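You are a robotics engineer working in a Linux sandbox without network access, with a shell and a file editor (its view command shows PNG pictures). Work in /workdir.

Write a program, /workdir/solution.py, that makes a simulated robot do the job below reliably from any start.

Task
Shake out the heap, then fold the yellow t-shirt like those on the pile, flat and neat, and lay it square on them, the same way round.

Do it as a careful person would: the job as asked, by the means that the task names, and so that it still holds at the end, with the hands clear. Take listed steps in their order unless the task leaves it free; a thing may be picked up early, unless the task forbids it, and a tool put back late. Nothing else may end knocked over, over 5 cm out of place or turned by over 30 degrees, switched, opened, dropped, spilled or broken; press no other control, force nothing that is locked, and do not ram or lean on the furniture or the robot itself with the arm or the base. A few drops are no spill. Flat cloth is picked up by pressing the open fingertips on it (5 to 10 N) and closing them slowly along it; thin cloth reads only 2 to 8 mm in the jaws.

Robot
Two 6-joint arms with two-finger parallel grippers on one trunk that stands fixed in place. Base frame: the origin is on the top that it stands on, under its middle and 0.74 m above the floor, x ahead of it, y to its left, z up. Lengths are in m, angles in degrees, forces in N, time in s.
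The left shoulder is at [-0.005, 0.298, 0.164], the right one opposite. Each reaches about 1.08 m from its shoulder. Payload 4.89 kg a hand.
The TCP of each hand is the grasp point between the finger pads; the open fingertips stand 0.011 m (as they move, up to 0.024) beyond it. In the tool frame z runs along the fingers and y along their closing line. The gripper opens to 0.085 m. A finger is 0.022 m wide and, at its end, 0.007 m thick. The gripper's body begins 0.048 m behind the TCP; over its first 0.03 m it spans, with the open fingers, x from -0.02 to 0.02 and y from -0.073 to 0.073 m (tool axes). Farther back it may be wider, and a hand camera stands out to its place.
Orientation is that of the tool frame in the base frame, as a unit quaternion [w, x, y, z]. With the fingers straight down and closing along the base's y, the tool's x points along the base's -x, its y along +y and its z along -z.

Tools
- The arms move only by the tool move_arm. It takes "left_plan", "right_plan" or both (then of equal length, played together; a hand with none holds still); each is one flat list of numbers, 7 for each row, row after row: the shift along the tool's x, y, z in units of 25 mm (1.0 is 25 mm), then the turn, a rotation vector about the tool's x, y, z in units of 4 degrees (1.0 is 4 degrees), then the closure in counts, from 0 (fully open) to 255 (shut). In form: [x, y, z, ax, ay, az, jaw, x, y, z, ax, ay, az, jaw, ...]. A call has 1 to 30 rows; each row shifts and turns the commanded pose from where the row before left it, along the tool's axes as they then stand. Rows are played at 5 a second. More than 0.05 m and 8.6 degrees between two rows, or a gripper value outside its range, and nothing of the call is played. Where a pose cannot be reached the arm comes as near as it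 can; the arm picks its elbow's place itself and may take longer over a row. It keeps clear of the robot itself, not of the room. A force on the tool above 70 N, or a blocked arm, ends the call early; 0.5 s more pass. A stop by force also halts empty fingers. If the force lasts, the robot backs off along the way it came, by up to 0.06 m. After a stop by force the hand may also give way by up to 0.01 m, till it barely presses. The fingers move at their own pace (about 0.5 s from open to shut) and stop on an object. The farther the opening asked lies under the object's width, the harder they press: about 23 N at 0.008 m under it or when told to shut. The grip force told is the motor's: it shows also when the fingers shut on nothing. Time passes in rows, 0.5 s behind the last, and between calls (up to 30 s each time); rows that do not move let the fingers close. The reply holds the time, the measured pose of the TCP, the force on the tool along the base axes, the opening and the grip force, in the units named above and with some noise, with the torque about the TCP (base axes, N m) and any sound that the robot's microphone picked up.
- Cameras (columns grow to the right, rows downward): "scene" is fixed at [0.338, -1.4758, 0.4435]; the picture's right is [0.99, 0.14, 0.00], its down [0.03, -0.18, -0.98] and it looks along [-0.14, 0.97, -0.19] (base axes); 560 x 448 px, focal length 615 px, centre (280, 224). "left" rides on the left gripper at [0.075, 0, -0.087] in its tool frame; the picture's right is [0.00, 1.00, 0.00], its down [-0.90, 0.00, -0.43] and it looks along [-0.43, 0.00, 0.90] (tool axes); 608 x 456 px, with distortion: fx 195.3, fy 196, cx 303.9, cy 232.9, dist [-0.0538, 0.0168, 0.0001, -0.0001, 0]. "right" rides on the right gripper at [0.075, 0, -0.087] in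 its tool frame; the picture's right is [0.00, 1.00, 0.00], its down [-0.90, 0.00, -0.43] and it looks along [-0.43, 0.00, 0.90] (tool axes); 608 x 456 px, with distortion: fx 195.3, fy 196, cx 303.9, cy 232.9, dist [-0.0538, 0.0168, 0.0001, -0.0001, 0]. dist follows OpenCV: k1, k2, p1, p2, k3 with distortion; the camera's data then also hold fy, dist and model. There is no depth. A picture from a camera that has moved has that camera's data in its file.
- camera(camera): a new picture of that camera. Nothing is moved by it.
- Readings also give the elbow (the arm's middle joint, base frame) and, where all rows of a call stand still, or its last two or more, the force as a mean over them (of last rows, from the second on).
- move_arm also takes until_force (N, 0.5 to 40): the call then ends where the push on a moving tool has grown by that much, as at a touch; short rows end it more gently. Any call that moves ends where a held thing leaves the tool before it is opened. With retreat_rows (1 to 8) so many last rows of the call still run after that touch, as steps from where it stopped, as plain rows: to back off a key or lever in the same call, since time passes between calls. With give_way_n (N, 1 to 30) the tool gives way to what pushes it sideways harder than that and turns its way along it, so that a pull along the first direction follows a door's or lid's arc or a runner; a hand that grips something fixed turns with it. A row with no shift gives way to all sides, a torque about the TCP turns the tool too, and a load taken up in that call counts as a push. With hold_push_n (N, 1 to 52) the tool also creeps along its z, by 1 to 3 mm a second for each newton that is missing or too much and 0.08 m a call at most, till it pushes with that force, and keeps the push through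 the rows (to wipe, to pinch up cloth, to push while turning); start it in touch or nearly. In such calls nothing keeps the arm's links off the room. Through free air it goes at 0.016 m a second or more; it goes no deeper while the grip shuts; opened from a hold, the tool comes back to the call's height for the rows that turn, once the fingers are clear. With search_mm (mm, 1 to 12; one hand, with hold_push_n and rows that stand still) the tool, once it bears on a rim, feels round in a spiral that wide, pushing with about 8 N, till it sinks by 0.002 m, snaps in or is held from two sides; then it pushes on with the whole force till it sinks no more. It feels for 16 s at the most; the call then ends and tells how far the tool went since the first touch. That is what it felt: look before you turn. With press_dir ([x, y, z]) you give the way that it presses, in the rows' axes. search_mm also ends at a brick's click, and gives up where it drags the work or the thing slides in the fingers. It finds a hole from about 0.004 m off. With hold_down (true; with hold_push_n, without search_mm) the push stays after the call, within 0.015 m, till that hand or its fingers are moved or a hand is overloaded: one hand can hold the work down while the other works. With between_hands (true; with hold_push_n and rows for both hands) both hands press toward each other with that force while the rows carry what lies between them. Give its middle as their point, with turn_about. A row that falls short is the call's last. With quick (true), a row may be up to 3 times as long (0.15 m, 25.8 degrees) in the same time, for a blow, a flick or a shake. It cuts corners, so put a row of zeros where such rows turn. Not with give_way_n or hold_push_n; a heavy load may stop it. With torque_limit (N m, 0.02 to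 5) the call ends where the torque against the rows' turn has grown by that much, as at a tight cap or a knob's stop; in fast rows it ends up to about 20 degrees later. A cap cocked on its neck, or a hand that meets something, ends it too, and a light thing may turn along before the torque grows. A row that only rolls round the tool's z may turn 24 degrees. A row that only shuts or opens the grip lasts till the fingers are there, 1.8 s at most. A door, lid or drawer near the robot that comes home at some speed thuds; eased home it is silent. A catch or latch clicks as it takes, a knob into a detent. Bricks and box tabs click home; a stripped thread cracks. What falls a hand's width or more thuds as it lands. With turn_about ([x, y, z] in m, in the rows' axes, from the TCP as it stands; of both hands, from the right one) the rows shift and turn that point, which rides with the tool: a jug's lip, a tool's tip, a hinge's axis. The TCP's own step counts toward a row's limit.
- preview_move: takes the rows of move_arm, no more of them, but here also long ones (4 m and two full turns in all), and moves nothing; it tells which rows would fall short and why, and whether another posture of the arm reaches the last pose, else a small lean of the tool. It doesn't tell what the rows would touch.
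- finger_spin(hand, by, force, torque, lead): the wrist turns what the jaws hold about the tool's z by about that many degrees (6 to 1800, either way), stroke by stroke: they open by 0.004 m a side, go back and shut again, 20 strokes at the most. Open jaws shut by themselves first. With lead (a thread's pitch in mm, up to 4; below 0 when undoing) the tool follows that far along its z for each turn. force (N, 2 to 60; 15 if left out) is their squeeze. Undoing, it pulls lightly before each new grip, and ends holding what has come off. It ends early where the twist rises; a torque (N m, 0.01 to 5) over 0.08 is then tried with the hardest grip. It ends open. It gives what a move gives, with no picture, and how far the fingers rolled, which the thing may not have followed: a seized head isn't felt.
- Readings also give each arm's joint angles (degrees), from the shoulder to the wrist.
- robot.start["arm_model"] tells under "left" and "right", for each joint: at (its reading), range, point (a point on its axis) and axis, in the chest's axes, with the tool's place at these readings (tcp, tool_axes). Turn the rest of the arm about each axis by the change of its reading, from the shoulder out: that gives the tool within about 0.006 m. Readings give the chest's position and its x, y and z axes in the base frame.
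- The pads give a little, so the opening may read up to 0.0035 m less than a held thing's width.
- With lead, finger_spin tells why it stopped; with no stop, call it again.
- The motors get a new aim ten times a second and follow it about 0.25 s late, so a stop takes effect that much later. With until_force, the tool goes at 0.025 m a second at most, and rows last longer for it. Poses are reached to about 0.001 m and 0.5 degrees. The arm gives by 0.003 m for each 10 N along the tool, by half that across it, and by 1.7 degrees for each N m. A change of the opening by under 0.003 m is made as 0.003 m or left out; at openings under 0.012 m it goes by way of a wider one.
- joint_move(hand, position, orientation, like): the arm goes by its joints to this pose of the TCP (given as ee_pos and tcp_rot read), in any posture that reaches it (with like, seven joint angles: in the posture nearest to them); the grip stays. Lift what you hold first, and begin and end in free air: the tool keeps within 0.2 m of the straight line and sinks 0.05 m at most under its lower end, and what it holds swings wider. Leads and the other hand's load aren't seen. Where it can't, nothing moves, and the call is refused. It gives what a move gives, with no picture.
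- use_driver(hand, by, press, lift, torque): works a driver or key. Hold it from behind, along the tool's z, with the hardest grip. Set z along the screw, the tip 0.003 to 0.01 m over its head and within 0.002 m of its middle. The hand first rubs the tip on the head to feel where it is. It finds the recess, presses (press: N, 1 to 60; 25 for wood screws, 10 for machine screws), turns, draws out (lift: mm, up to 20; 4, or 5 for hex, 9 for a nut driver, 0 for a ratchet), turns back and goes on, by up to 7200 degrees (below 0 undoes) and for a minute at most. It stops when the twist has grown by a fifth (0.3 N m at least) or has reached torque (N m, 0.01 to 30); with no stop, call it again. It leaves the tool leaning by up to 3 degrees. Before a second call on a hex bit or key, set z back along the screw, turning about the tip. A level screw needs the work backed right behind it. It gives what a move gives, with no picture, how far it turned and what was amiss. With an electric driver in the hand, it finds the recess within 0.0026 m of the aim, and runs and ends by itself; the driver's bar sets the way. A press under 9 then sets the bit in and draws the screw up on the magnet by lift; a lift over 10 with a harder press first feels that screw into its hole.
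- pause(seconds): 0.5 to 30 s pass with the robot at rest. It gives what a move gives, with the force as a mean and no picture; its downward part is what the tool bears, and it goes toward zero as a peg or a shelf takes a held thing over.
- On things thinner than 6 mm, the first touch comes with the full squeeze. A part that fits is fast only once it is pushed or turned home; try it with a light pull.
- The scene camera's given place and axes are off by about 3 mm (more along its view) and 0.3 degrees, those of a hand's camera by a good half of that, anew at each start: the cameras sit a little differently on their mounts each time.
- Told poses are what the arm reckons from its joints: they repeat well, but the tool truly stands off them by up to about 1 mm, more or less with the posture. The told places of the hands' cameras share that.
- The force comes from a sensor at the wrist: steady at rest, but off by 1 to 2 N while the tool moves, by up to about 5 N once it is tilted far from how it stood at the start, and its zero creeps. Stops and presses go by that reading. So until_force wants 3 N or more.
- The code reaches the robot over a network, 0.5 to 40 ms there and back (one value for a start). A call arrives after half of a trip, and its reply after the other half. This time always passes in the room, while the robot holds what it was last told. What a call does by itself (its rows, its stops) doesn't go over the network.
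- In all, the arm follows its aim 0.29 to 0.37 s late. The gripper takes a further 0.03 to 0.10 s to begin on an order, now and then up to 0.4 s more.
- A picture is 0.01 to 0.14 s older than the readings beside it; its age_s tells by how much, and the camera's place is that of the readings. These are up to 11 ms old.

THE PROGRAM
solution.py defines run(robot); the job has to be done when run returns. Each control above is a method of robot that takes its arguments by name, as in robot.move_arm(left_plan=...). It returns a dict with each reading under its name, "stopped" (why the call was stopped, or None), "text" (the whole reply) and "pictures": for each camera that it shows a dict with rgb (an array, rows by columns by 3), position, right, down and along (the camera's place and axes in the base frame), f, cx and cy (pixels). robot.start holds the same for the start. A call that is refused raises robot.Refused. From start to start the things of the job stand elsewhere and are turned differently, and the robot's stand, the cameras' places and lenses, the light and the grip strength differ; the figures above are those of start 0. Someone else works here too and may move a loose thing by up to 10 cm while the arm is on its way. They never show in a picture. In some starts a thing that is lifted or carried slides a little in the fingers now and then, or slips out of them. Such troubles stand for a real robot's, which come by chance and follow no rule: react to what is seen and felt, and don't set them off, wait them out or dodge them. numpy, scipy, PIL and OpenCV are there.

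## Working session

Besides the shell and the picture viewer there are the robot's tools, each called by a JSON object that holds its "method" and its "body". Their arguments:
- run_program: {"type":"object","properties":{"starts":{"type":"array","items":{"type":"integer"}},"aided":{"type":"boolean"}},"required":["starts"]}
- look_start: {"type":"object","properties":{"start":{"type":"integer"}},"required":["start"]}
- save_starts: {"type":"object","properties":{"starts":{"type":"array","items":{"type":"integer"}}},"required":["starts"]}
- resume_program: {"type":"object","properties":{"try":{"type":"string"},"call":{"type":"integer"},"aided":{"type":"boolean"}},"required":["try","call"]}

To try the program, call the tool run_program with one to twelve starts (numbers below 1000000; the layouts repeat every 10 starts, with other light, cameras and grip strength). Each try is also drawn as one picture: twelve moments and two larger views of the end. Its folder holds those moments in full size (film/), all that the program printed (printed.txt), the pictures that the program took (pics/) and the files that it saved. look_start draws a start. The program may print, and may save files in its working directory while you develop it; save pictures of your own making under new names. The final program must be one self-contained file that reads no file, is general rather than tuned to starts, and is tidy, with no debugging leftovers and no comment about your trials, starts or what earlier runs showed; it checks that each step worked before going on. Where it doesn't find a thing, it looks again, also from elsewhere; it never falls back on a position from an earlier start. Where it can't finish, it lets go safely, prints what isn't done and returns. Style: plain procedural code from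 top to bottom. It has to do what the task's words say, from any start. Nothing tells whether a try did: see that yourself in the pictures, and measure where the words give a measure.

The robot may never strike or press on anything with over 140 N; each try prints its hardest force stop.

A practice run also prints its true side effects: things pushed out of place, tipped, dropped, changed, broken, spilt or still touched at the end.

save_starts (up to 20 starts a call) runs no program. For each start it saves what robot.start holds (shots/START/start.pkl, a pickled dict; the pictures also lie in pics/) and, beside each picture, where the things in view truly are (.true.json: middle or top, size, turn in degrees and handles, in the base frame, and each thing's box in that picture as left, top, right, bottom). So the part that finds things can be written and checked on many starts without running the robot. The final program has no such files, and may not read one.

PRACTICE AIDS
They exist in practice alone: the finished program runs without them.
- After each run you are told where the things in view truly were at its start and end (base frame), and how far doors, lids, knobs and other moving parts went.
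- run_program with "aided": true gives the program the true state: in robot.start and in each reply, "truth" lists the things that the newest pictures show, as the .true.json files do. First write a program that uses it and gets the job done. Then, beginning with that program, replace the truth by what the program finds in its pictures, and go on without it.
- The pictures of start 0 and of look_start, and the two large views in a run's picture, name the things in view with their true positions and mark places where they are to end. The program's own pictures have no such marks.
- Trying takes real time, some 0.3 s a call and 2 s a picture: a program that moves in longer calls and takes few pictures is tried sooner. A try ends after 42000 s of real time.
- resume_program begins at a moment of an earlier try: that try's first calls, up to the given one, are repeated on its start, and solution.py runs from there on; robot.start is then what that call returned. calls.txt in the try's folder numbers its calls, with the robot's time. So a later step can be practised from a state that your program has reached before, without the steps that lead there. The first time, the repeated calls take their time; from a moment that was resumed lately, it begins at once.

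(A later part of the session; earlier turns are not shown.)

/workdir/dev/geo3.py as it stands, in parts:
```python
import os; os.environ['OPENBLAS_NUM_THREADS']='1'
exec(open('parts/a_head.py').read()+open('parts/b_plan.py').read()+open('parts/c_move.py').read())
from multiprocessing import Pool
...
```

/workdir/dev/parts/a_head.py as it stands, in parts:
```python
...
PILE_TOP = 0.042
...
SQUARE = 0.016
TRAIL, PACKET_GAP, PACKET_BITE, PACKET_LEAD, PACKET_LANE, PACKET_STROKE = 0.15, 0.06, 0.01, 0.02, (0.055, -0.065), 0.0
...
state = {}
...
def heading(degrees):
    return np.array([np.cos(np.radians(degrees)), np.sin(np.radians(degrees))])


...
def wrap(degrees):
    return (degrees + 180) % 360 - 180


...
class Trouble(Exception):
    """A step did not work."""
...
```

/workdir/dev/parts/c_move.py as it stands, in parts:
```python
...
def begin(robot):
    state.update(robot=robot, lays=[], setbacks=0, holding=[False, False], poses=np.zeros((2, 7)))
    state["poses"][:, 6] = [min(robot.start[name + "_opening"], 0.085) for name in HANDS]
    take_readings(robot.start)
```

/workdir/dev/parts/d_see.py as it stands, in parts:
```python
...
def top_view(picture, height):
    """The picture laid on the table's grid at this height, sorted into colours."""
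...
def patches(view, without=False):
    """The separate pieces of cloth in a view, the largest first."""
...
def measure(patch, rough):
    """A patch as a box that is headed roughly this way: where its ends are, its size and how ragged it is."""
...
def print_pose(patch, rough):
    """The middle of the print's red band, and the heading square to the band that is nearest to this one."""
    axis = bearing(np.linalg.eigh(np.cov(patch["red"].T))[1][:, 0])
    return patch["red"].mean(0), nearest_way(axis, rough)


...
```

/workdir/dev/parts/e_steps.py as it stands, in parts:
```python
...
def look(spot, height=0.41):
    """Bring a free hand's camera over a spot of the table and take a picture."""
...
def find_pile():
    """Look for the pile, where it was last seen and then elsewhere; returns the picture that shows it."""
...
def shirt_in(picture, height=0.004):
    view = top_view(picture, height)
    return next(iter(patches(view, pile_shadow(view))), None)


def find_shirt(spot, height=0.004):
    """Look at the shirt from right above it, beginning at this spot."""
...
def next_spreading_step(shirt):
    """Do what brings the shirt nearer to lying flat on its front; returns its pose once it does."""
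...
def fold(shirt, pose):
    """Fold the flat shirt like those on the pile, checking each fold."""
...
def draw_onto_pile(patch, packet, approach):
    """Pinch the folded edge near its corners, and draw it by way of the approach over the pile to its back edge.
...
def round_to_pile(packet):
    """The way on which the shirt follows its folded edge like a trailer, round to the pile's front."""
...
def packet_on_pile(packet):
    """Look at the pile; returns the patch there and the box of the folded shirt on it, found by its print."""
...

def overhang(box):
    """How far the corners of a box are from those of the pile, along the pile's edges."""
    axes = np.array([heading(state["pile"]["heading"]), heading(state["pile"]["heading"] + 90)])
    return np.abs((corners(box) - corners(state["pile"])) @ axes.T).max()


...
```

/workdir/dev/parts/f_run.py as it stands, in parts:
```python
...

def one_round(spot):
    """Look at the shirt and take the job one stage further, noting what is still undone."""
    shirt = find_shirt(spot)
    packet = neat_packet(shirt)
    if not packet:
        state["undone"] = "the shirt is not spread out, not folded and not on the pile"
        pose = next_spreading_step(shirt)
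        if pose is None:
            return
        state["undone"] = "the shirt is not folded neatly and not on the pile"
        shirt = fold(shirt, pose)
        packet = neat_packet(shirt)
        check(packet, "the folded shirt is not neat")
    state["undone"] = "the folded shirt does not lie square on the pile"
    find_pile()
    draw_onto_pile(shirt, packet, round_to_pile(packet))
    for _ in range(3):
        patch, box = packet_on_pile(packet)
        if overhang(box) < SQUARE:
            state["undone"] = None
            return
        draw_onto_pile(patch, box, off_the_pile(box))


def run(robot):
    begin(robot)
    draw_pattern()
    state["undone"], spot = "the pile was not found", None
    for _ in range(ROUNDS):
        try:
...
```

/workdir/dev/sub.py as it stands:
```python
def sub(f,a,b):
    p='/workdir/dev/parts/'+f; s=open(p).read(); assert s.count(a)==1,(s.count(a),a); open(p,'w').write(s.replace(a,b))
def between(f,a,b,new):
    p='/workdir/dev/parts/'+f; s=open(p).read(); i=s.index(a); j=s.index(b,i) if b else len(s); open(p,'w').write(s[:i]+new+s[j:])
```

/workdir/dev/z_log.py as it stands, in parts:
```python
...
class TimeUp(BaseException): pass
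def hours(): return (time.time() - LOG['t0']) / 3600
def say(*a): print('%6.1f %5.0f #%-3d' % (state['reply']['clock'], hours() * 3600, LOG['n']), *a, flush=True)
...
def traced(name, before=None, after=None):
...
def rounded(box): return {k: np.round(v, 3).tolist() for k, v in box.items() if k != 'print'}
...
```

```bash
cd /workdir/dev; cat z_a.py; echo -----; cat z_log.py; echo -----; cat smoke.py; echo -----; cat z_probe.py; echo ----; cat mock.py
```

```text
# ================================================================ practice settings (not part of the program)
SPREAD_HOURS, FOLD_HOURS = 2.9, 3.9
def variant(number):
    k = number % 12
    gap, bite = [(0.04, 0.025), (0.03, 0.03), (0.04, 0.042)][k % 3]
    return dict(GAP=gap, BITE=bite, STROKE=[0.025, 0.0][k // 3 % 2], CLOSING_ROWS=[1, 3][k // 6], PACKET_BITE=[0.01, 0.033][k % 2], FRONT=k in (3, 4, 10))
def is_flat(shirt, pose, error):
    return error < (0.007 if state['side_lays'] < 2 else 0.013 if hours() < 2.3 else 0.02)
def check(good, otherwise):
    if not good:
        say('CHECK FAILED', otherwise)
        if 'side' not in otherwise: raise Trouble(otherwise)
strict_packet = neat_packet
def neat_packet(shirt):
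    packet = strict_packet(shirt)
    if not packet and 'not folded neatly' in state['undone'] and len(shirt['red']) > 200 and shirt['area'] < 0.06:
        middle, axis = print_pose(shirt, -75); packet = measure(shirt, axis); packet['print'] = middle, axis; say('LENIENT PACKET', rounded(packet))
    return packet
strict_shift = shift_on_pile
def shift_on_pile(patch, box):
    if LOG['folded']: raise TimeUp('second shift')
    LOG['folded'] = True; strict_shift(patch, box)
strict_on_pile = packet_on_pile
def packet_on_pile(packet):
    try: return strict_on_pile(packet)
    except Trouble as e: raise TimeUp(str(e))
natural_shake = shake_out
def shake_out(shirt, choices):
    if FRONT and shirt['area'] < 0.06 and shirt['centre'][0] < 0.25 and LOG['n'] < 12:
        choices = [c for c in choices if c[1][1] > -0.275]
    return natural_shake(shirt, choices)
-----


# ================================================================ practice log (not part of the program)
import os, pickle, time
np.set_printoptions(precision=3, suppress=True, linewidth=250)
G = globals(); LOG = dict(n=0, t0=time.time(), where=[], folded=False)
class TimeUp(BaseException): pass
def hours(): return (time.time() - LOG['t0']) / 3600
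def say(*a): print('%6.1f %5.0f #%-3d' % (state['reply']['clock'], hours() * 3600, LOG['n']), *a, flush=True)
class Logged:
    def __init__(s, robot): s.r, s.start, s.Refused = robot, robot.start, robot.Refused
    def camera(s, camera, tag=None):
        r = s.r.camera(camera=camera); LOG['n'] += 1; pic = dict(r['pictures'][camera]); tag = tag or LOG['where'][-1]
        pic['png'] = cv2.imencode('.png', pic.pop('rgb')[:, :, ::-1])[1]
        pickle.dump(dict(pic=pic, truth=r.get('truth'), clock=state['reply']['clock'], poses=state['poses'].copy(), where=list(LOG['where']), pile=state.get('pile')), open('log_%03d_%s_%s.pkl' % (LOG['n'], tag, camera), 'wb'))
        if tag in ('look', 'end'):
            for t in r.get('truth') or []: say('   truth', {k: v for k, v in t.items() if k != 'corners'})
        return r
    def move_arm(s, **k):
        r = s.r.move_arm(**k); LOG['n'] += 1; state['reply'] = r; w = LOG['where']
        extra = [l for l in r['text'].split('\n') if not l.startswith(('clock', 'left_', 'right_', 'chest', 'head pan')) and 'joints allow' not in l]
        busy = any(state['holding']) or w[-1:] in (['pinch'], ['let_go'])
        if busy or extra: say('   ', '/'.join(w[-2:]), len(k.get('left_plan', k.get('right_plan'))) // 7, *['| %s %s F %s %.4f' % (h[0], r[h + '_ee_pos'], r[h + '_contact_force'], r[h + '_opening']) for h in HANDS if h + '_plan' in k], *extra)
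        if busy:
            for c in ['scene'] * (w[-1] != 'pinch') + [h for h in HANDS if h + '_plan' in k]: s.camera(c, 'x-' + w[-1])
        return r
def traced(name, before=None, after=None):
    f = G[name]
    def g(*a, **k):
        if before: before(*a)
        LOG['where'].append(name)
        try: r = f(*a, **k)
        except Trouble as e:
            say(name, 'TROUBLE', e); raise
        finally: LOG['where'].pop()
        if after: after(r, *a)
        return r
    G[name] = g
def cap(limit, name):
    def before(*a):
        if hours() > limit and not any(state['holding']): raise TimeUp(name)
        say('>>', name, *[np.round(x, 3).tolist() for x in a if isinstance(x, (int, np.ndarray))])
    return before
def rounded(box): return {k: np.round(v, 3).tolist() for k, v in box.items() if k != 'print'}
for name in ('look', 'pinch', 'let_go', 'still_there', 'lay_down', 'lift_and_shake', 'travel', 'take'): traced(name)
for name in ('draw_out', 'spread_between_ends', 'lay_sideways'): traced(name, cap(SPREAD_HOURS, name))
for name in ('fold_over', 'draw_onto_pile', 'shift_on_pile'): traced(name, cap(FOLD_HOURS, name))
traced('recognise', None, lambda r, p, f: say('   fit', r[0], '%.1f mm' % (r[1] * 1000), 'red', len(p['red']), 'area %.4f' % p['area']))
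traced('find_pile', None, lambda r: say('   pile', rounded(state['pile'])))
traced('packet_on_pile', None, lambda r, p: say('   on pile', rounded(r[1]), 'overhang %.3f' % overhang(r[1])))
traced('fold_in_half', lambda s, strip: say('   strip', rounded(strip)))
traced('neat_packet', None, lambda r, s: as_packet(s) and say('   packet', rounded(as_packet(s)), bool(r)))
traced('far_ends', None, lambda r, s, o: say('   span %.3f' % np.linalg.norm(r[0] - o)))
job = run
def run(robot):
    here = os.getcwd(); number = int(here.split('start')[-1]) if 'start' in here else 0
    chosen = variant(number); G.update(chosen); print(chosen); logged = Logged(robot)
    try: job(logged)
    except TimeUp as e: print('TIME UP before', e)
    logged.camera('scene', 'end'); logged.camera('left', 'end'); say('end')
-----
"""smoke.py seed...: the built solution.py on the offline cloth"""
import mock,sys,os,io,contextlib,traceback,time,numpy as np
from multiprocessing import Pool
def one(seed):
    d='/tmp/smoke/start%d'%seed; os.system('rm -rf %s; mkdir -p %s'%(d,d)); os.chdir(d); g={}; exec(open('/workdir/solution.py').read(),g); t=time.time()
    m=mock.Mock(seed,mock.Cloth(h=0.016,dt=0.001,B=4e-6),slip=float(os.environ.get('SLIP',0))); g['PATIENCE']=int(os.environ.get('PATIENCE',300))
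    with open('printed.txt','w') as out, contextlib.redirect_stdout(out):
        try: g['run'](m)
        except Exception: traceback.print_exc(file=out)
        print('t=%.0f awake %.0f cpu %.0f'%(m.t,m.awake,time.time()-t))
if __name__=='__main__': Pool(2).map(one,[int(a) for a in sys.argv[1:]],1)
-----


# ================================================================ practice: where the arms may go (preview only)
import os, pickle, time
def rows_for(path, hands):
    plans = {}
    for hand in hands:
        place, turn = tool_frame(state['poses'][hand]); numbers = []
        for goal, goal_turn, gap in zip(*tool_frame(path[:, hand]), path[:, hand, 6]):
            numbers += [*(turn.T @ (goal - place) / 0.025).tolist(), *(Rotation.from_matrix(turn.T @ goal_turn).as_rotvec(degrees=True) / 4).tolist(), int(round(255 * (1 - gap / 0.085)))]
            place, turn = goal, goal_turn
        plans[HANDS[hand] + '_plan'] = numbers
    return plans
def run(robot):
    begin(robot); number = int(os.getcwd().split('start')[-1]); k = number % 6; rng = np.random.default_rng(number)
    far = [pose_at((0.17, 0.84 * s), 0.35, 30 * s, gap=0.04) for s in SIDE]
    P = lambda x, y, yaw: pose_at((x, y), 0.2, yaw, gap=0.02)
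    home, boxes = [([far[0], P(0.25, 0.15, 80)], {1: ((-0.05, 0.05, 0.04, 0, -45, -45), (0.25, 0.32, 0.3, 180, 45, 45))}),
                   ([far[0], P(0.25, 0.15, 0)], {1: ((-0.05, 0.05, 0.04, -100, -45, -45), (0.2, 0.32, 0.15, 110, 45, 45))}),
                   ([P(0.25, -0.15, -70), far[1]], {0: ((0.0, -0.33, 0.0, -170, -30, -30), (0.25, -0.05, 0.2, 30, 30, 30))}),
                   ([P(0.3, 0.15, -40), parked(1)], {0: ((-0.02, 0.05, 0.04, -170, -55, -55), (0.3, 0.35, 0.3, 80, 55, 55))}),
                   ([parked(0), P(0.3, -0.15, 40)], {1: ((0.0, -0.35, 0.0, -80, -45, -45), (0.3, -0.05, 0.2, 170, 45, 45))}),
                   ([P(0.38, 0.32, -60), P(0.38, 0.02, 60)], {0: ((0.05, 0.1, 0.04, -130, -50, -50), (0.45, 0.35, 0.2, 30, 50, 50)), 1: ((0.0, 0.0, 0.04, -30, -50, -50), (0.45, 0.25, 0.2, 130, 50, 50))})][k]
    travel(np.array(home)); here = state['poses'].copy(); data = []; t0 = time.time()
    while time.time() - t0 < 600:
        A = np.tile(here, (200, 1, 1))
        for hand, (lo, hi) in boxes.items(): A[:, hand, :6] = rng.uniform(lo, hi, (200, 6))
        room = clearances(A).min(-1)
        for a in A[(room > 0.025) & (room < 0.07)][:8]:
            way = np.linspace(here, a, 7)[1:]
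            if clearances(way).min() < 0.025: continue
            B = np.tile(a, (12, 1, 1))
            for hand in boxes: B[:, hand, :6] += rng.normal(size=(12, 6)) * [0.05, 0.05, 0.025, 15, 12, 12]
            B[:, :, 2] = np.maximum(B[:, :, 2], 0); b = B[np.argsort(clearances(B).min(-1))[rng.integers(3)]]
            path = np.concatenate([way, np.linspace(a, b, 21)[1:]])
            try: text = robot.preview_move(**rows_for(path, list(boxes)))['text']
            except robot.Refused as e: text = 'REFUSED %s' % e
            data.append((path, text))
            if len(data) < 6: print(time.time() - t0, text)
    pickle.dump(data, open('probe.pkl', 'wb')); print(len(data))
----
"""Mock robot on the offline cloth."""
import os; os.environ['OPENBLAS_NUM_THREADS']='1'; os.environ['OMP_NUM_THREADS']='1'
import sys, pickle, time, numpy as np, cv2
cv2.setNumThreads(1)
from scipy.spatial.transform import Rotation as Rot
from cloth import Cloth
import rend, vis
ST=pickle.load(open('/workdir/shots/0/start.pkl','rb')); AM=ST['arm_model']; IDX=[0,1,3,4,5,6]; HANDS=('left','right')
def rotm(v):
    a=np.sqrt(v@v)
    if a<1e-9: return np.eye(3)
    x,y,z=v/a; K=np.array([[0,-z,y],[z,0,-x],[-y,x,0]]); return np.eye(3)+np.sin(a)*K+(1-np.cos(a))*K@K
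def rotv(R):
    v=np.array([R[2,1]-R[1,2],R[0,2]-R[2,0],R[1,0]-R[0,1]])/2; s=np.sqrt(v@v); return v*(np.arctan2(s,(np.trace(R)-1)/2)/s if s>1e-9 else 1)
MD={h:(np.array(AM[h]['point'])[IDX]+[0,0,0.164],np.array(AM[h]['axis'])[IDX],np.array(AM[h]['at'])[IDX],np.array(AM[h]['tcp'])+[0,0,0.164],Rot.from_matrix(np.array(AM[h]['tool_axes']).T).as_matrix(),np.array(AM[h]['range'])[IDX]) for h in HANDS}
def fk(h,q):
    Pn,Ax,at,tcp,T,_=MD[h]; R=np.eye(3); t=np.zeros(3); pts=[]; axs=[]
    for p,a,d in zip(Pn,Ax,np.radians(q-at)):
        pts.append(R@p+t); axs.append(R@a); r=rotm(a/np.sqrt(a@a)*d); t=R@(p-r@p)+t; R=R@r
    return R@tcp+t,R@T,np.array(pts),np.array(axs)
def ik(h,p,R,q):
    q=q.copy(); rg=MD[h][5]
    for _ in range(15):
        P,RR,pts,axs=fk(h,q); e=np.r_[p-P,0.3*rotv(R@RR.T)]
        if e@e<4e-8: break
        J=np.r_[np.cross(axs,P-pts).T,0.3*axs.T]; dq=np.degrees(J.T@np.linalg.solve(J@J.T+1e-4*np.eye(6),e)); q=np.clip(q+dq*min(1,15/np.abs(dq).max()),rg[:,0],rg[:,1])
    return q,np.sqrt(e@e)
def tip(g): return np.sqrt(0.0568**2-(g/2-0.0054)**2)-0.0325
def body(h,q,gap):
    p,R,J,A=fk(h,q); n=(J[1]-J[0])/np.linalg.norm(J[1]-J[0]); x,y,z=R.T; el=J[2]+n*0.131; G=(170,170,172); K=(35,35,37)
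    C=[('base',J[0]*[1,1,0],J[0]+[0,0,0.02],0.068,K),('shoulder',J[0],J[1]+n*0.01,0.062,K),('upper',J[1],el,0.055,G),('elbow',el+n*0.01,J[2],0.06,K),('fore',J[2],J[3],0.042,G),('w1',J[3]-n*0.01,J[4],0.043,K),
       ('w2',J[4],J[5],0.043,K),('w3',J[5]-z*0.01,p-z*0.115,0.043,K),('cam',p+x*0.075-z*0.095,p+x*0.05-z*0.12,0.02,K)]
    for sg in(1,-1): C+=[('link',p-z*0.09+y*sg*0.025,p-z*0.045+y*sg*(0.022+gap*0.45),0.018,K),('finger',p-z*0.04+y*sg*(gap/2+0.012),p+z*(tip(gap)-0.008)+y*sg*(gap/2+0.004),0.008,K)]
    return C
MAST=[('mast',np.array([-0.01,-0.02,0.1]),np.array([-0.19,-0.02,0.9]),0.016,(40,50,70)),('foot',np.array([-0.0,0.01,0.0]),np.array([-0.0,0.01,0.03]),0.042,(90,90,90)),('bracket',np.array([-0.07,-0.0,0.115]),np.array([0.015,-0.0,0.115]),0.035,(30,30,40))]
TT=np.linspace(0,1,9)[:,None]
def clear(A,B):
    a=np.array([c[1]+(c[2]-c[1])*TT for c in A]); p=np.array([c[1] for c in B]); d=np.array([c[2] for c in B])-p
    w=a[:,:,None]-p; t=np.clip((w*d).sum(-1)/(d*d).sum(-1),0,1); D=np.linalg.norm(w-t[...,None]*d,axis=-1).min(1)-np.array([c[3] for c in A])[:,None]-np.array([c[3] for c in B]); i,j=np.unravel_index(D.argmin(),D.shape)
    return D[i,j],A[i][0],B[j][0]
class Hand:
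    def __init__(s,h):
        s.h=h; s.q=MD[h][2].copy(); s.p,s.R=fk(h,s.q)[:2]; s.f1=[s.p.copy(),s.R.copy()]; s.f2=[s.p.copy(),s.R.copy()]; s.cmd=[s.p.copy(),s.R.copy()]; s.gap=s.want=0.085; s.drop(); s.F=np.zeros(3)
    def drop(s): s.tri=[]; s.w=[]; s.loc=[]; s.fing=[]; s.goal=[]; s.armed=set(); s.shut=False; s.nl={1:0,-1:0}
    def targets(s):
        if not s.tri: return np.zeros((0,3))
        f=np.array(s.fing)[:,None]; return s.p+(np.array(s.loc)+np.abs(f)*[0,0,tip(s.gap)]+f*[0,s.gap/2,0])@s.R.T
class Refused(Exception): pass
def heap(cl,seed):
    f='/tmp/heap_%d_%d.npy'%(cl.N,seed)
    if not os.path.exists(f):
        rs=np.random.RandomState(seed); cl.flat(0.3,0,0,rs.choice([1,-1]))
        for rep in range(2):
            t=[]
            while not len(t): _,t,w=cl.cast(cl.X[rs.randint(cl.N)]+[0.002,0.001,1],np.array([0,0,-1.]))
            t,w=t[:2],w[:2]; p=(cl.X[cl.F[t]]*w[...,None]).sum(1)
            for d,T in [((0,0,0.42),1.0)]+[((*rs.randn(2)*0.035,-0.085),0.25) for _ in range(4)]:
                for i in range(int(T/0.02)): q=p+np.array(d)*0.02/T; cl.step(0.02,(t,w,p,q)); p=q
            cl.step(0.8)
        np.save(f,cl.X-np.r_[cl.X[:,:2].mean(0),0])
    return np.load(f)
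class Mock:
    Refused=Refused; free=False
    def __init__(s,seed=0,cl=None,state=None,slip=0.0,**kw):
        s.rs=rs=np.random.RandomState(seed); s.cl=cl=cl or Cloth(**kw); s.H={h:Hand(h) for h in HANDS}; s.t=0.; s.awake=0.; s.film=[]; s.filming=0; s.warn={}; s.slip=slip; s.nextfilm=0; s.view=None
        s.pile=(rs.uniform(0.09,0.155),rs.uniform(0.17,0.21),rs.uniform(-21,21))
        if state is None: cl.set(heap(cl,seed)@rotm(np.array([0,0,rs.uniform(0,6.3)])).T+[rs.uniform(0.14,0.19),rs.uniform(-0.21,-0.18),0])
        elif not isinstance(state,str): cl.set(state)
        cl.pile(*s.pile); s.camerr={h:(rs.randn(3)*0.001,rotm(rs.randn(3)*0.002)) for h in HANDS}; s.cast=np.exp(rs.randn(3)*0.05+rs.randn()*0.12)
        s.start=s.reply(); s.start['arm_model']=AM; s.start['pictures']={h:s.picture(h) for h in HANDS}
    def say(s,k,v):
        if k not in s.warn or s.t-s.warn[k]>5: print('      !! t=%.1f'%s.t,k,v)
        s.warn[k]=s.t
    def reply(s,stopped=None):
        r={'stopped':stopped,'text':'clock','clock':round(s.t,1),'pictures':{}}
        for h,H in s.H.items():
            q=Rot.from_matrix(H.R).as_quat(); r[h+'_ee_pos']=np.round(H.p,4).tolist(); r[h+'_tcp_rot']=[q[3],*q[:3]]
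            r[h+'_opening']=round(max(0.002,0.0009*(H.nl[1]+H.nl[-1])) if H.shut and H.tri else H.gap,4); r[h+'_grip_force']=20. if H.want<0.002 else 0.; r[h+'_contact_force']=np.round(H.F,1).tolist()
            r[h+'_joint angles']=np.insert(H.q,2,0).round(1).tolist()
        return r
    def support(s,p):
        x,y,a=s.pile; c,n=np.cos(np.radians(a)),np.sin(np.radians(a)); d=p[:2]-[x,y]
        return 0.042 if abs(d@[c,n])<0.105 and abs(d@[-n,c])<0.086 else 0.0
    def grip(s,H,dt):
        cl=s.cl; x,y,z=H.R.T; cl_up=None
        if H.want>H.gap+0.002 and H.tri:
            H.drop(); cl.still=0; near=np.linalg.norm(cl.X-H.p,axis=1)<0.09; O=[o for o in s.H.values() if o.tri]
            for _ in range(25): cl.V[near]=0; cl.step(cl.dt,(O[0].tri,O[0].w,O[0].targets(),O[0].targets()) if O else None)
            cl.V[near]=0
        if H.want>H.gap: H.gap=min(H.want,H.gap+0.17*dt); H.armed=set(); H.shut=False; return
        if H.shut or H.want>=H.gap: return
        if (H.p+z*tip(H.gap))[2]<cl.X[:,2].max()+0.01 and np.abs(cl.X-H.p).max(1).min()<0.07:
            for sg in(1,-1):
                for ox in(-0.007,0.007):
                    if (sg,ox) in H.armed: continue
                    o=H.p+z*tip(H.gap)+y*sg*H.gap/2+x*ox; t,k,w=cl.cast(o,np.array([0,0,-1.])); m=(t>-0.045)&(t<0.012+0.002*len(t))
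                    if m.any() and t[m].min()<0.002:
                        H.armed.add((sg,ox)); H.nl[sg]=max(H.nl[sg],m.sum())
                        for i,(a,b,c) in enumerate(zip(t[m],k[m],w[m])): H.tri.append(b); H.w.append(c); H.fing.append(sg); H.loc.append(np.array([ox,0,0])+H.R.T@[0,0,-a]); H.goal.append(np.array([ox,0,0])+H.R.T@[0,0,min(-a,-t[m].max()+(m.sum()-1-i)*cl.D*1.1)])
        H.loc=[a+(b-a)*0.25 for a,b in zip(H.loc,H.goal)]
        n=max(H.nl.values()); stop=max(H.want,min(0.03,2*n*cl.D*0.9)); H.gap=max(min(stop,H.gap),H.gap-0.17*dt)
        L=(cl.X-H.p)@H.R; cl.e['ACC'][(np.abs(L[:,0])<0.025)&(np.abs(L[:,1])<H.gap/2+0.002)&(np.abs(L[:,2])<0.04),:3]=z*cl.g*8*bool(H.tri)+[0,0,cl.g]
        if H.gap<=stop+1e-6 and H.want<0.003:
            H.shut=True
            for ox in(-0.007,0.007):
                for dz in(0.006,0.012,0.02):
                    loc=np.array([ox,0,tip(H.gap)-dz]); t,k,w=cl.cast(H.p+H.R@loc,y)
                    for a,b,c in zip(t,k,w):
                        if abs(a)<H.gap/2+0.005: H.tri.append(b); H.w.append(c); H.fing.append(0); H.loc.append(loc+[0,a,0])
    def tick(s,dt=0.02):
        cl=s.cl; old=[]; moving=False; cl.e['ACC'][:,:3]=[0,0,cl.g]
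        for H in s.H.values():
            a=H.targets(); k=1-np.exp(-dt/0.1); p0=H.p.copy(); g0=H.gap
            for f,g in((H.f1,H.cmd),(H.f2,H.f1)): f[0]=f[0]+(g[0]-f[0])*k; f[1]=f[1]@rotm(rotv(f[1].T@g[1])*k)
            H.p,H.R=H.f2[0].copy(),H.f2[1]; H.F=np.zeros(3); z=H.R[:,2]; pen=0
            for sg in(1,-1):
                o=H.p+z*tip(H.gap)+H.R[:,1]*sg*(H.gap/2+0.003); o[2]-=abs(H.R[2,0])*0.011; fl=s.support(o)
                if o[2]<fl+0.03 and not H.tri: fl+=0.0009*len(cl.cast(o,np.array([0,0,-1.]))[0])
                pen=max(pen,fl-o[2])
            if pen>0: H.p[2]+=pen; H.F[2]=pen*3300
            if H.F[2]>45: s.say('press '+H.h,H.F[2].round())
            s.grip(H,dt); b=H.targets()
            if len(a)!=len(b): a=np.r_[a[:len(b)],b[len(a):]]
            old.append((a,b)); moving|=bool(H.tri) and (np.abs(a-b).max()>2e-5 or g0!=H.gap)
            if H.shut and H.tri and s.slip and H.p[2]>0.08 and s.rs.rand()<s.slip*dt: print('      (slip %s t=%.1f)'%(H.h,s.t)); H.drop(); H.shut=True; H.gap=0; old[-1]=(a[:0],b[:0]); s.lost=True; moving=True
        if moving: cl.still=0
        Hs=list(s.H.values())
        if cl.still<10:
            X0=cl.X.copy(); tri=Hs[0].tri+Hs[1].tri; s.awake+=dt
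            F=cl.step(dt,(tri,Hs[0].w+Hs[1].w,np.r_[old[0][0],old[1][0]],np.r_[old[0][1],old[1][1]]) if tri else None)
            n=len(Hs[0].tri); Hs[0].Fc=F[:n].sum(0); Hs[1].Fc=F[n:].sum(0)
            cl.still=cl.still+1 if np.percentile(np.abs(cl.X-X0),99.5)<0.006*dt else 0
        for H in Hs:
            if H.tri: H.F=H.F+H.Fc
        s.t+=dt
        if os.environ.get('XC') and cl.still<10:
            c=cl.crossings()
            if (c>0)!=(getattr(s,'xc',0)>0): print('   XC',c,round(s.t,2),[(H.shut,len(H.tri),round(H.gap,3),H.F.round(1).tolist()) for H in Hs],cl.uv[cl.F[cl.e['STAT'][6]]].mean(0).round(3),cl.sd[cl.F[cl.e['STAT'][6]]],cl.uv[cl.E[cl.e['STAT'][7]]].mean(0).round(3),cl.sd[cl.E[cl.e['STAT'][7]]])
            s.xc=c
        if s.filming and s.t>=s.nextfilm and cl.still<10: s.nextfilm=s.t+s.filming; s.film.append((s.t,cl.X.copy(),[(H.q.copy(),H.p.copy(),H.R.copy(),H.gap) for H in Hs]))
    def check(s):
        B={h:body(h,H.q,H.gap) for h,H in s.H.items()}; d=clear(B['left'],B['right'])
        if d[0]<0.005: s.say('arms',d)
        for h,C in B.items():
            d=clear(C[2:],MAST)
            if d[0]<0.005: s.say('mast '+h,d)
            d=clear(C[6:],C[:3])
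            if d[0]<0.005: s.say('self '+h,d)
            for c in C[2:]:
                if max(c[1][0],c[2][0])+c[3]>0.697: s.say('wall '+h,c[0])
                if c[0]!='finger' and min(c[1][2]-s.support(c[1]),c[2][2]-s.support(c[2]))-c[3]<0.002: s.say('table '+h,c[0])
            if abs(s.H[h].q[4])<10: s.say('singular '+h,s.H[h].q.round())
    def wait(s,T):
        for _ in range(int(round(T/0.02))): s.tick()
    def pause(s,seconds): s.wait(seconds); return s.reply()
    def move_arm(s,left_plan=None,right_plan=None,quick=False,until_force=None,**kw):
        plans={h:np.reshape(P,(-1,7)) for h,P in(('left',left_plan),('right',right_plan)) if P is not None}; n=len(next(iter(plans.values()))); assert 0<n<=30; b=3 if quick else 1
        for P in plans.values(): assert len(P)==n and (np.linalg.norm(P[:,:3],axis=1)<=2*b+1e-6).all() and (np.linalg.norm(P[:,3:6],axis=1)*4<=8.6*b+1e-6).all(),P
        F0={h:s.H[h].F.copy() for h in plans}; stopped=None; s.lost=False; s.wait(0.1); aim={h:[s.H[h].p.copy(),s.H[h].R.copy()] for h in plans}
        for i in range(n):
            T=0.2; goal={}
            for h,P in plans.items():
                H=s.H[h]; p,R=aim[h]; aim[h]=[p+R@P[i,:3]*0.025,R@rotm(np.radians(P[i,3:6]*4))]; q,e=(H.q,0) if s.free else ik(h,*aim[h],H.q)
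                if e>0.003: s.say('reach '+h,(round(e,3),q.round(),aim[h][0].round(2)))
                T=max(T,np.abs(q-H.q).max()/(150 if quick else 90)); H.q=q; goal[h]=(H.cmd[0],H.cmd[1],*(fk(h,q)[:2] if e>0.003 else aim[h])); w=0.085*(1-P[i,6]/255)
                if abs(w-H.want)>1e-4 and np.abs(P[i,:6]).max()<0.05: T=max(T,0.9)
                H.want=w
                if until_force: T=max(T,np.linalg.norm(P[i,:3]))
            s.check(); m=int(round(T/0.02))
            for k in range(1,m+1):
                for h,(p,R,p2,R2) in goal.items(): s.H[h].cmd=[p+(p2-p)*k/m,R@rotm(rotv(R.T@R2)*k/m)]
                s.tick()
                if until_force and any(np.linalg.norm(s.H[h].F-F0[h])>until_force for h in plans): stopped='the force on the tool changed by as much as was asked'
                if s.lost: stopped='the held thing left the tool'
                if max(np.linalg.norm(H.F) for H in s.H.values())>70: stopped='force above 70'; s.say('FORCE',0)
                if stopped: break
            if stopped:
                for h in plans: H=s.H[h]; H.cmd=[H.f1[0].copy(),H.f1[1].copy()]; H.q=ik(h,*H.cmd,H.q)[0]
                break
        s.wait(0.7); return s.reply(stopped)
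    def tubes(s,skip=None):
        return [c[1:] for h,H in s.H.items() for c in body(h,H.q,H.gap) if not(h==skip and c[0] in('cam','w3','w2'))]+[c[1:] for c in MAST]
    def picture(s,h):
        H=s.H[h]; ref=ST['pictures']['left']; A=np.array([[0,1,0],[-0.9026,0,-0.4306],[-0.4306,0,0.9026]]); pic={k:ref[k] for k in('f','fy','cx','cy','dist')}
        mk=lambda d,R:dict(pic,position=H.p+H.R@([0.075,0,-0.087]+d),right=H.R@R@A[0],down=H.R@R@A[1],along=H.R@R@A[2])
        rgb=rend.render(mk(*s.camerr[h]),s.cl,s.pile,s.tubes(h),s.rs); return dict(mk(np.zeros(3),np.eye(3)),rgb=np.clip(rgb*s.cast,0,255).astype(np.uint8))
    def camera(s,camera): s.wait(0.04); return {'pictures':{camera:s.picture(camera if camera!='scene' else 'left')},'truth':[s.truth()]}
    def at(s,u,v,sd=1): return s.cl.X[s.cl.near(u,v,sd)].astype(float)
    def truth(s):
        T=s.cl.T; return dict(own_corners=[s.at(sg*T[k][0],T[k][1]).round(3).tolist() for k in('hem','st') for sg in(-1,1)],neck=s.at(0,0.015,-1).round(3).tolist(),lies_open=0,top_z=round(float(s.cl.X[:,2].max()),3))
    def shot(s,view=None,arms=False,X=None): return rend.render(view or rend.top(),s.cl,s.pile,s.tubes() if arms else (),X=X)
    def frames(s,view,items=None):
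        out=[]
        for t,X,hs in (items or s.film):
            tb=[c[1:] for h,(q,p,R,g) in zip(HANDS,hs) for c in body(h,ik(h,p,R,q)[0],g)[7:]]; im=rend.render(view,s.cl,s.pile,tb,X=X); cv2.putText(im,'%.1f'%t,(5,30),0,1,(0,0,0),2); out.append(im)
        return out
def sheet(f,ims,cols,scale=1.0):
    ims=[cv2.resize(i,None,fx=scale,fy=scale,interpolation=cv2.INTER_AREA) for i in ims]; ims+=[ims[0]*0]*(-len(ims)%cols)
    vis.save(f,np.concatenate([np.concatenate(ims[i:i+cols],1) for i in range(0,len(ims),cols)],0))
```

```bash
cd /workdir/dev; cat t11.py; echo ----; cat t12.py; echo ----; cat t10.py; echo ----; cat g5.py; echo; cat lv.py; echo ----; cat v4.py; echo ---; cat v2.py; echo ---; cat sub.py; cat ex.py; ls ../runs | head -80
```

```text
from ex import *
import ex,sys
G=vars(ex)
def quiet(m):
    say=m.say; m.say=lambda k,v:say(k,v) if k.startswith(('reach','press','FORCE','table','wall')) else 0
def shot(m,c,label):
    m.wait(0.3); im=m.shot(rend.top(c[0],c[1],3500)); cv2.putText(im,label,(5,30),0,0.9,(0,0,0),2); return im
def packet_state(B,seed):
    f='/tmp/packet_%g_%d.npy'%(B,seed)
    if not os.path.exists(f):
        m,cl=setup(seed,B=B,dt=0.001,flat=(0.3,0,0,-1)); quiet(m); draw_pattern(); X=cl.X.copy(); cl.flat(0.408,-0.095,102,-1); find_pile(); sh=find_shirt((0.41,-0.1)); pose,e=recognise(sh,[()]); print(pose,e,len(sh['red']))
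        G['check']=lambda good,t:good or print('CHECK',t); sh=fold(sh,pose); print(as_packet(sh)); np.save(f,cl.X)
    return np.load(f)
def one(a):
    B,seed,kw=a; X=packet_state(B,seed); G.update(kw); cl=Cloth(B=B,dt=0.001); m=Mock(seed,cl,X); quiet(m); state.clear(); begin(m); draw_pattern(); find_pile(); sh=find_shirt((0.42,-0.2),0.012); pk=as_packet(sh)
    ims=[shot(m,pk['centre'],'top %.3f'%cl.X[:,2].max())]; route=round_to_pile(pk)
    for i in range(2):
        draw_onto_pile(sh,pk,route); ims.append(shot(m,m.pile,'top %.3f'%cl.X[:,2].max())); sh,pk=packet_on_pile(pk); route=off_the_pile(pk)
        Q=(cl.X[:,:2]-m.pile[:2])@np.array([heading(m.pile[2]),heading(m.pile[2]+90)]).T
        print(a,i,'overhang %.3f'%overhang(pk),'seen',pk['centre']-state['pile']['centre'],round(pk['heading']-state['pile']['heading'],1),'true',Q.min(0),Q.max(0),flush=True)
    return ims
if __name__=='__main__':
    R=Pool(2).map(one,[(8e-6,0,{}),(8e-6,1,{}),(8e-6,0,dict(PACKET_STROKE=0.02)),(8e-6,1,dict(PACKET_GAP=0.045,PACKET_BITE=0.008))],1); sheet('/tmp/a.png',sum(R,[]),6,0.4)
----
from t11 import *
B,seed=8e-6,0; X=packet_state(B,seed); cl=Cloth(B=B,dt=0.001); m=Mock(seed,cl,X); quiet(m); begin(m); draw_pattern(); find_pile(); sh=find_shirt((0.42,-0.2),0.012); pk=as_packet(sh); print(pk,state['pile'],m.pile)
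m.filming=1.0; draw_onto_pile(sh,pk,round_to_pile(pk)); print(len(m.film),state['poses'])
sheet('/tmp/a.png',m.frames(rend.top(0.28,0.0,1400),m.film[-18:]),6,0.4)
----
from ex import *
import ex
from g5 import piles,names
draw_pattern()
def attempt(f,*a):
    got=[]
    def take(shirt,options,freedom,thick=False):
        t=time.time(); res=[]; P=ex.plan
        def plan(*a,**k): r=P(*a,**k); res.append((round(float(r[1]),3),round(r[2]))); return r
        ex.plan=plan
        try: o,keys=choose(options,freedom)
        except OutOfReach: keys=None
        ex.plan=P; got.append((keys,res,time.time()-t)); raise KeyError
    ex.take=take
    try: f(*a)
    except KeyError: pass
    return got[0]
def fresh(p):
    state.update(holding=[False,False],poses=np.zeros((2,7)),lays=[],setbacks=0,pile=dict(centre=p[:2]+0.004*heading(p[2]),heading=p[2],length=0.213,width=0.177,back=p[:2]-0.102*heading(p[2])))
def one(p):
    fresh(p); g=spreading_place(); pk=dict(heading=g[2]-180,back=place(g,[(0,0.225)])[0],length=0.218,width=0.184)
    keys,res,dt=attempt(draw_onto_pile,None,pk,round_to_pile(pk)); s='%s goal %s %s %.1fs'%(p,g,res,dt)
    if keys is not None: s+='\n    first %s mid %s last %s %s'%(keys[0,:,3:6].round().ravel(),keys[9,:,3:6].round().ravel(),keys[-1,:,3:6].round().ravel(),names[clearances(keys[-1]).argmin()])
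    keys,res,dt=attempt(draw_onto_pile,None,state['pile'],off_the_pile(state['pile'])); s+='\n    again %s'%res
    print(s,flush=True)
if __name__=='__main__': Pool(2).map(one,list(piles))
----
from ex import *
import json
piles=np.array([(0.09,0.182,-5),(0.097,0.211,12),(0.099,0.179,13),(0.109,0.188,-3),(0.117,0.197,18),(0.122,0.216,14),(0.123,0.176,9),(0.123,0.204,-3),(0.125,0.206,-17),(0.13,0.205,-17),(0.148,0.191,-21),(0.151,0.176,-15),(0.085,0.22,-20),(0.085,0.17,20)])
names=['far','near','rad','wr','spin','mast','own','wall','table']; names=['L'+n for n in names]+['R'+n for n in names]+['b%d'%i for i in range(11)]
def best(p,along,half,z,tilt,swap=False):
    f,n=heading(p[2]),heading(p[2]+90); pts=[p[:2]+along*f+s*half*n for s in((-1,1) if swap else (1,-1))]; R=[]
    for a in(90,-90):
        for b in(90,-90):
            for l0 in(-1,0,1):
              for l1 in(-1,0,1):
                key=[pose_at(pts[0],z,p[2]+a,l0*tilt/2,gap=0.02),pose_at(pts[1],z,p[2]+b,l1*tilt/2,gap=0.02)]
                k,room,cost=plan([key,key],[[(0,0,0,8,tilt/2,tilt/2)]*2]*2,0.025); R.append((cost,room,k[0]))
    c,room,k=min(R,key=lambda r:r[0]); return room,k,names[clearances(k).argmin()]
if __name__=='__main__':
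  for p in piles:
    print(p)
    for label,a in(('back',(-0.09,0.065,0.06,30)),('front',(0.09,0.07,0.06,20)),('high',(-0.1,0.07,0.26,30))):
        room,k,n=best(p,*a); print('   ',label,'%.3f'%room,n,k[:,3:6].round().ravel())

"""viewer of the practice logs"""
import vis,glob,pickle,cv2,numpy as np,sys,re
def load(f):
    d=pickle.load(open(f,'rb')); p=d['pic']; p['rgb']=cv2.imdecode(p['png'],1)[:,:,::-1].copy()
    for k in('position','right','down','along'): p[k]=np.array(p[k])
    d['n']=int(re.search(r'log_(\d+)',f).group(1)); d['f']=f
    d['shirt']=next((t for t in d['truth'] or [] if t['name']=='yellow t-shirt'),None); return d
def logs(run,pat='*'): return sorted(glob.glob('/workdir/runs/%s/log_*_%s.pkl'%(run,pat)))
def top(d,box=(0.08,0.7,-0.42,0.22),res=0.002,z=0.005,label='',marks=True):
    x0,x1,y0,y1=box; im=vis.topview(d['pic'],x0,x1,y0,y1,z=z,res=res,grid=False)[:round((x1-x0)/res),:round((y1-y0)/res)].copy()
    t=d['shirt']
    if t and marks:
        for p,n in zip(t['own_corners']+[t['neck']],['H0','H1','S0','S1','N']):
            c=(int((p[1]-y0)/res),int((p[0]-x0)/res)); cv2.circle(im,c,2,(255,0,255),-1); cv2.putText(im,n,(c[0]+3,c[1]),0,0.35,(255,0,255))
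    cv2.putText(im,label,(3,12),0,0.45,(0,0,255)); return im
def sheet(f,ims,n):
    h=max(i.shape[0] for i in ims); w=max(i.shape[1] for i in ims); ims=[np.pad(i,((0,h-i.shape[0]),(0,w-i.shape[1]),(0,0))) for i in ims]
    ims+=[np.zeros_like(ims[0])]*(-len(ims)%n); vis.save(f,np.concatenate([np.concatenate(ims[i:i+n],1) for i in range(0,len(ims),n)],0))
if __name__=='__main__':
    ims=[]
    for run in sys.argv[1:]:
        for f in logs(run,'look_*')[2:]:
            d=load(f)
            if d['pic']['position'][0]>0.3: ims.append(top(d,(0.08,0.7,-0.42,0.2) if d['pic']['position'][1]<0.08 else (0.08,0.7,-0.14,0.48),label='%s #%d'%(run[-2:],d['n'])))
    sheet('/tmp/a.png',ims,6)
----
from lv import *
import ex
ims=[]; keep=[]
for run in sys.argv[1:]:
    for f in logs(run,'look_*')[2:]:
        d=load(f)
        if d['pic']['position'][0]>0.3 and d['pic']['position'][1]<0.06 and d['pile']:
            ex.state['pile']=d['pile']; sh=ex.shirt_in(d['pic'])
            if sh and sh['area']>0.0 and not any(w.startswith('fold') for w in d['where']):
                ims.append(top(d,(0.08,0.7,-0.42,0.2),res=0.003,label='%s #%d'%(run[-2:],d['n']))); keep.append(f)
sheet('/tmp/a.png',ims,8); pickle.dump(keep,open('/tmp/keep.pkl','wb')); print(len(ims))
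---
from lv import *
def crop(d,r=55):
    u=vis.project(d['pic'],d['shirt']['centre']); return cv2.resize(cv2.getRectSubPix(d['pic']['rgb'],(2*r,2*r),tuple(map(float,u))),(260,260),interpolation=cv2.INTER_CUBIC)
ims=[]
for k in (25,31,32,33,34,35):
    run='007_start%d'%k
    fs=[f for f in logs(run,'*') if 'draw_onto' in f or 'let_go' in f or 'end' in f]
    L=[load(f) for f in logs(run,'look_*')]
    pk=[d for d in L if d['pic']['position'][0]>0.3][-1]
    c=pk['shirt']['centre']
    ims.append(top(pk,(c[0]-0.15,c[0]+0.15,c[1]-0.15,c[1]+0.15),0.3/260,0.02,'%d top %.3f'%(k,pk['shirt']['top_z']),False))
    ims.append(crop(load([f for f in fs if 'draw_onto' in f and 'scene' in f][0])))
    d=load([f for f in fs if 'draw_onto' in f and 'right' in f][0]); ims.append(cv2.resize(d['pic']['rgb'][30:430,104:504],(260,260)))
    ims.append(crop(load([f for f in fs if 'scene' in f][-1])))
    d=load([f for f in fs if 'right' in f][-1]); c=d['pile']['centre']; ims.append(top(d,(c[0]-0.15,c[0]+0.15,c[1]-0.15,c[1]+0.15),0.3/260,0.062,'top %.3f'%d['shirt']['top_z'],False))
sheet('/tmp/c.png',ims,5)
---
def sub(f,a,b):
    p='/workdir/dev/parts/'+f; s=open(p).read(); assert s.count(a)==1,(s.count(a),a); open(p,'w').write(s.replace(a,b))
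def between(f,a,b,new):
    p='/workdir/dev/parts/'+f; s=open(p).read(); i=s.index(a); j=s.index(b,i) if b else len(s); open(p,'w').write(s[:i]+new+s[j:])
import sys; sys.path.insert(0,'/workdir/dev')
import mock
from mock import Mock, Cloth, rend, sheet, os, pickle
from multiprocessing import Pool
import glob, time
exec(''.join(open(f).read() for f in sorted(glob.glob('/workdir/dev/parts/[a-y]_*.py'))))
np.set_printoptions(precision=3,suppress=True,linewidth=200)
def setup(seed=0,flat=None,free=False,**kw):
    cl=Cloth(**kw)
    if flat: cl.flat(*flat)
    m=Mock(seed,cl,'keep' if flat else None)
    if free: m.say=lambda *a:0; m.free=True
    begin(m); return m,cl
002_start0
003_start0
004_start2
004_start9
005_start2
005_start5
005_start7
005_start9
006_start12
006_start13
006_start14
006_start15
006_start16
006_start17
006_start18
006_start19
006_start20
006_start21
006_start22
006_start23
007_start24
007_start25
007_start26
007_start27
007_start28
007_start29
007_start30
007_start31
007_start32
007_start33
007_start34
007_start35
008_start36
008_start37
008_start38
008_start39
008_start40
008_start41
```

```bash
cd /workdir/dev; cat > /tmp/ed.py <<'EOF'
from sub import *
between('e_steps.py','def packet_on_pile(packet):','def overhang(box):','''def packet_on_pile(packet):
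    """Look at the pile; returns the patch there and the box of the folded shirt on it, found by its print.

    Returns None if much of the shirt lies beside the pile.
    """
    pile = state["pile"]
    picture = look(pile["centre"], 0.35)
    beside = shirt_in(picture)
    if beside and beside["area"] > 0.013:
        return None
    found = [patch for patch in patches(top_view(picture, PILE_TOP + 0.016)) if len(patch["red"]) > 200]
    check(found, "the folded shirt is not to be seen on the pile")
    middle, axis = print_pose(found[0], pile["heading"])
    turn = axis - packet["print"][1]
    box = dict(packet, heading=wrap(packet["heading"] + turn), print=(middle, axis))
    for name in ("centre", "back"):
        offset = packet[name] - packet["print"][0]
        box[name] = middle + offset[0] * heading(turn) + offset[1] * heading(turn + 90)
    return found[0], box


''')
between('f_run.py','def one_round(spot):','def run(robot):','''def one_round(spot):
    """Look at the shirt and take the job one stage further, noting what is still undone."""
    stacked = state["packet"] and packet_on_pile(state["packet"])
    if stacked:
        patch, box = stacked
        if overhang(box) < SQUARE:
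            state["undone"] = None
        else:
            draw_onto_pile(patch, box, off_the_pile(box))
        return
    state["packet"] = None
    shirt = find_shirt(spot)
    packet = neat_packet(shirt)
    if not packet:
        state["undone"] = "the shirt is not spread out, not folded and not on the pile"
        pose = next_spreading_step(shirt)
        if pose is None:
            return
        state["undone"] = "the shirt is not folded neatly and not on the pile"
        shirt = fold(shirt, pose)
        packet = neat_packet(shirt)
        check(packet, "the folded shirt is not neat")
    state["undone"] = "the folded shirt does not lie square on the pile"
    find_pile()
    state["packet"] = packet
    draw_onto_pile(shirt, packet, round_to_pile(packet))


''')
sub('c_move.py','lays=[], setbacks=0,','lays=[], setbacks=0, packet=None,')
EOF
python - < /tmp/ed.py
cat > z_a.py <<'EOF'


# ================================================================ practice settings (not part of the program)
SPREAD_HOURS, FOLD_HOURS = 3.0, 4.2
def variant(number):
    k = number % 12
    return dict(PACKET_STROKE=[0.0, 0.02][k % 2], PACKET_GAP=[0.06, 0.045][k // 2 % 2])
def check(good, otherwise):
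    if not good:
        say('CHECK FAILED', otherwise)
        if hours() < 2.0 or 'side' not in otherwise: raise Trouble(otherwise)
strict_packet = neat_packet
def neat_packet(shirt):
    packet = strict_packet(shirt)
    if not packet and 'not folded neatly' in state['undone'] and len(shirt['red']) > 200 and shirt['area'] < 0.06:
        middle, axis = print_pose(shirt, -75); packet = measure(shirt, axis); packet['print'] = middle, axis; say('LENIENT PACKET', rounded(packet))
    return packet
strict_off = off_the_pile
def off_the_pile(box):
    if LOG['folded']: raise TimeUp('second correction')
    LOG['folded'] = True; return strict_off(box)
EOF
python - <<'EOF'
s=open('/workdir/dev/z_log.py').read()
s=s.replace("tag = tag or LOG['where'][-1]","tag = tag or (LOG['where'] or ['top'])[-1]")
s=s.replace("w = LOG['where']\n","w = LOG['where'] or ['top']\n")
s=s.replace("('draw_out', 'spread_between_ends', 'lay_sideways')","('draw_out', 'spread_between_ends', 'lay_sideways', 'lay_by_hem')")
s=s.replace("('fold_over', 'draw_onto_pile', 'shift_on_pile')","('fold_over', 'draw_onto_pile')")
s=s.replace("lambda r, p: say('   on pile', rounded(r[1]), 'overhang %.3f' % overhang(r[1]))","lambda r, p: say('   on pile', r and (rounded(r[1]), 'overhang %.3f' % overhang(r[1])))")
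s=s.replace("traced('fold_in_half'","traced('is_flat', None, lambda r, s, p: say('   flat', r))\ntraced('find_hem', None, lambda r, s: say('   hem', r))\ntraced('fold_in_half'")
open('/workdir/dev/z_log.py','w').write(s)
EOF
./build.sh z_a.py; time PATIENCE=400 timeout 570 python smoke.py 0 1; grep -v '|' /tmp/smoke/start0/printed.txt | cut -c1-200 | tail -60
```

```text
1211 ../solution.py
{'PACKET_STROKE': 0.0, 'PACKET_GAP': 0.06}
   2.0     3 #2      truth {'own_corners': [[0.23, -0.23, 0.001], [0.184, -0.263, 0.004], [0.275, -0.214, 0.001], [0.201, -0.188, 0.001]], 'neck': [0.219, -0.13, 0.013], 'lies_open': 0, 'top_z': 0.109
   2.0     3 #2      pile {'heading': 4.594, 'back': [0.022, 0.191], 'length': 0.207, 'width': 0.17, 'centre': [0.125, 0.2], 'ragged': 0.001, 'fill': 0.976}
   4.2     4 #4      truth {'own_corners': [[0.23, -0.23, 0.001], [0.183, -0.263, 0.005], [0.275, -0.214, 0.001], [0.201, -0.188, 0.001]], 'neck': [0.218, -0.13, 0.013], 'lies_open': 0, 'top_z': 0.109
   4.2     5 #4      fit [  0.124  -0.349 299.254] 115.3 mm red 180 area 0.0306
   4.2     6 #4      fit [ 0.296 -0.302 -0.025  0.783  0.003] 63.8 mm red 180 area 0.0306
   4.2     6 #4      hem None
   4.2     6 #4      span 0.112
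   4.2     6 #4      span 0.221
   4.2     6 #4      span 0.112
AttributeError: 'float' object has no attribute 'rint'

The above exception was the direct cause of the following exception:

Traceback (most recent call last):
TypeError: loop of ufunc does not support argument 0 of type float which has no callable rint method

During handling of the above exception, another exception occurred:

AttributeError: 'float' object has no attribute 'rint'

The above exception was the direct cause of the following exception:

Traceback (most recent call last):
  File "/workdir/dev/smoke.py", line 8, in one
    try: g['run'](m)
         ~~~~~~~~^^^
  File "<string>", line 1209, in run
  File "<string>", line 1119, in run
  File "<string>", line 1092, in one_round
  File "<string>", line 914, in next_spreading_step
  File "<string>", line 778, in shake_out
  File "<string>", line 1179, in g
  File "<string>", line 1191, in before
TypeError: loop of ufunc does not support argument 0 of type float which has no callable rint method
t=4 awake 4 cpu 6
real	0m8.743s
user	0m14.535s
sys	0m0.692s
```

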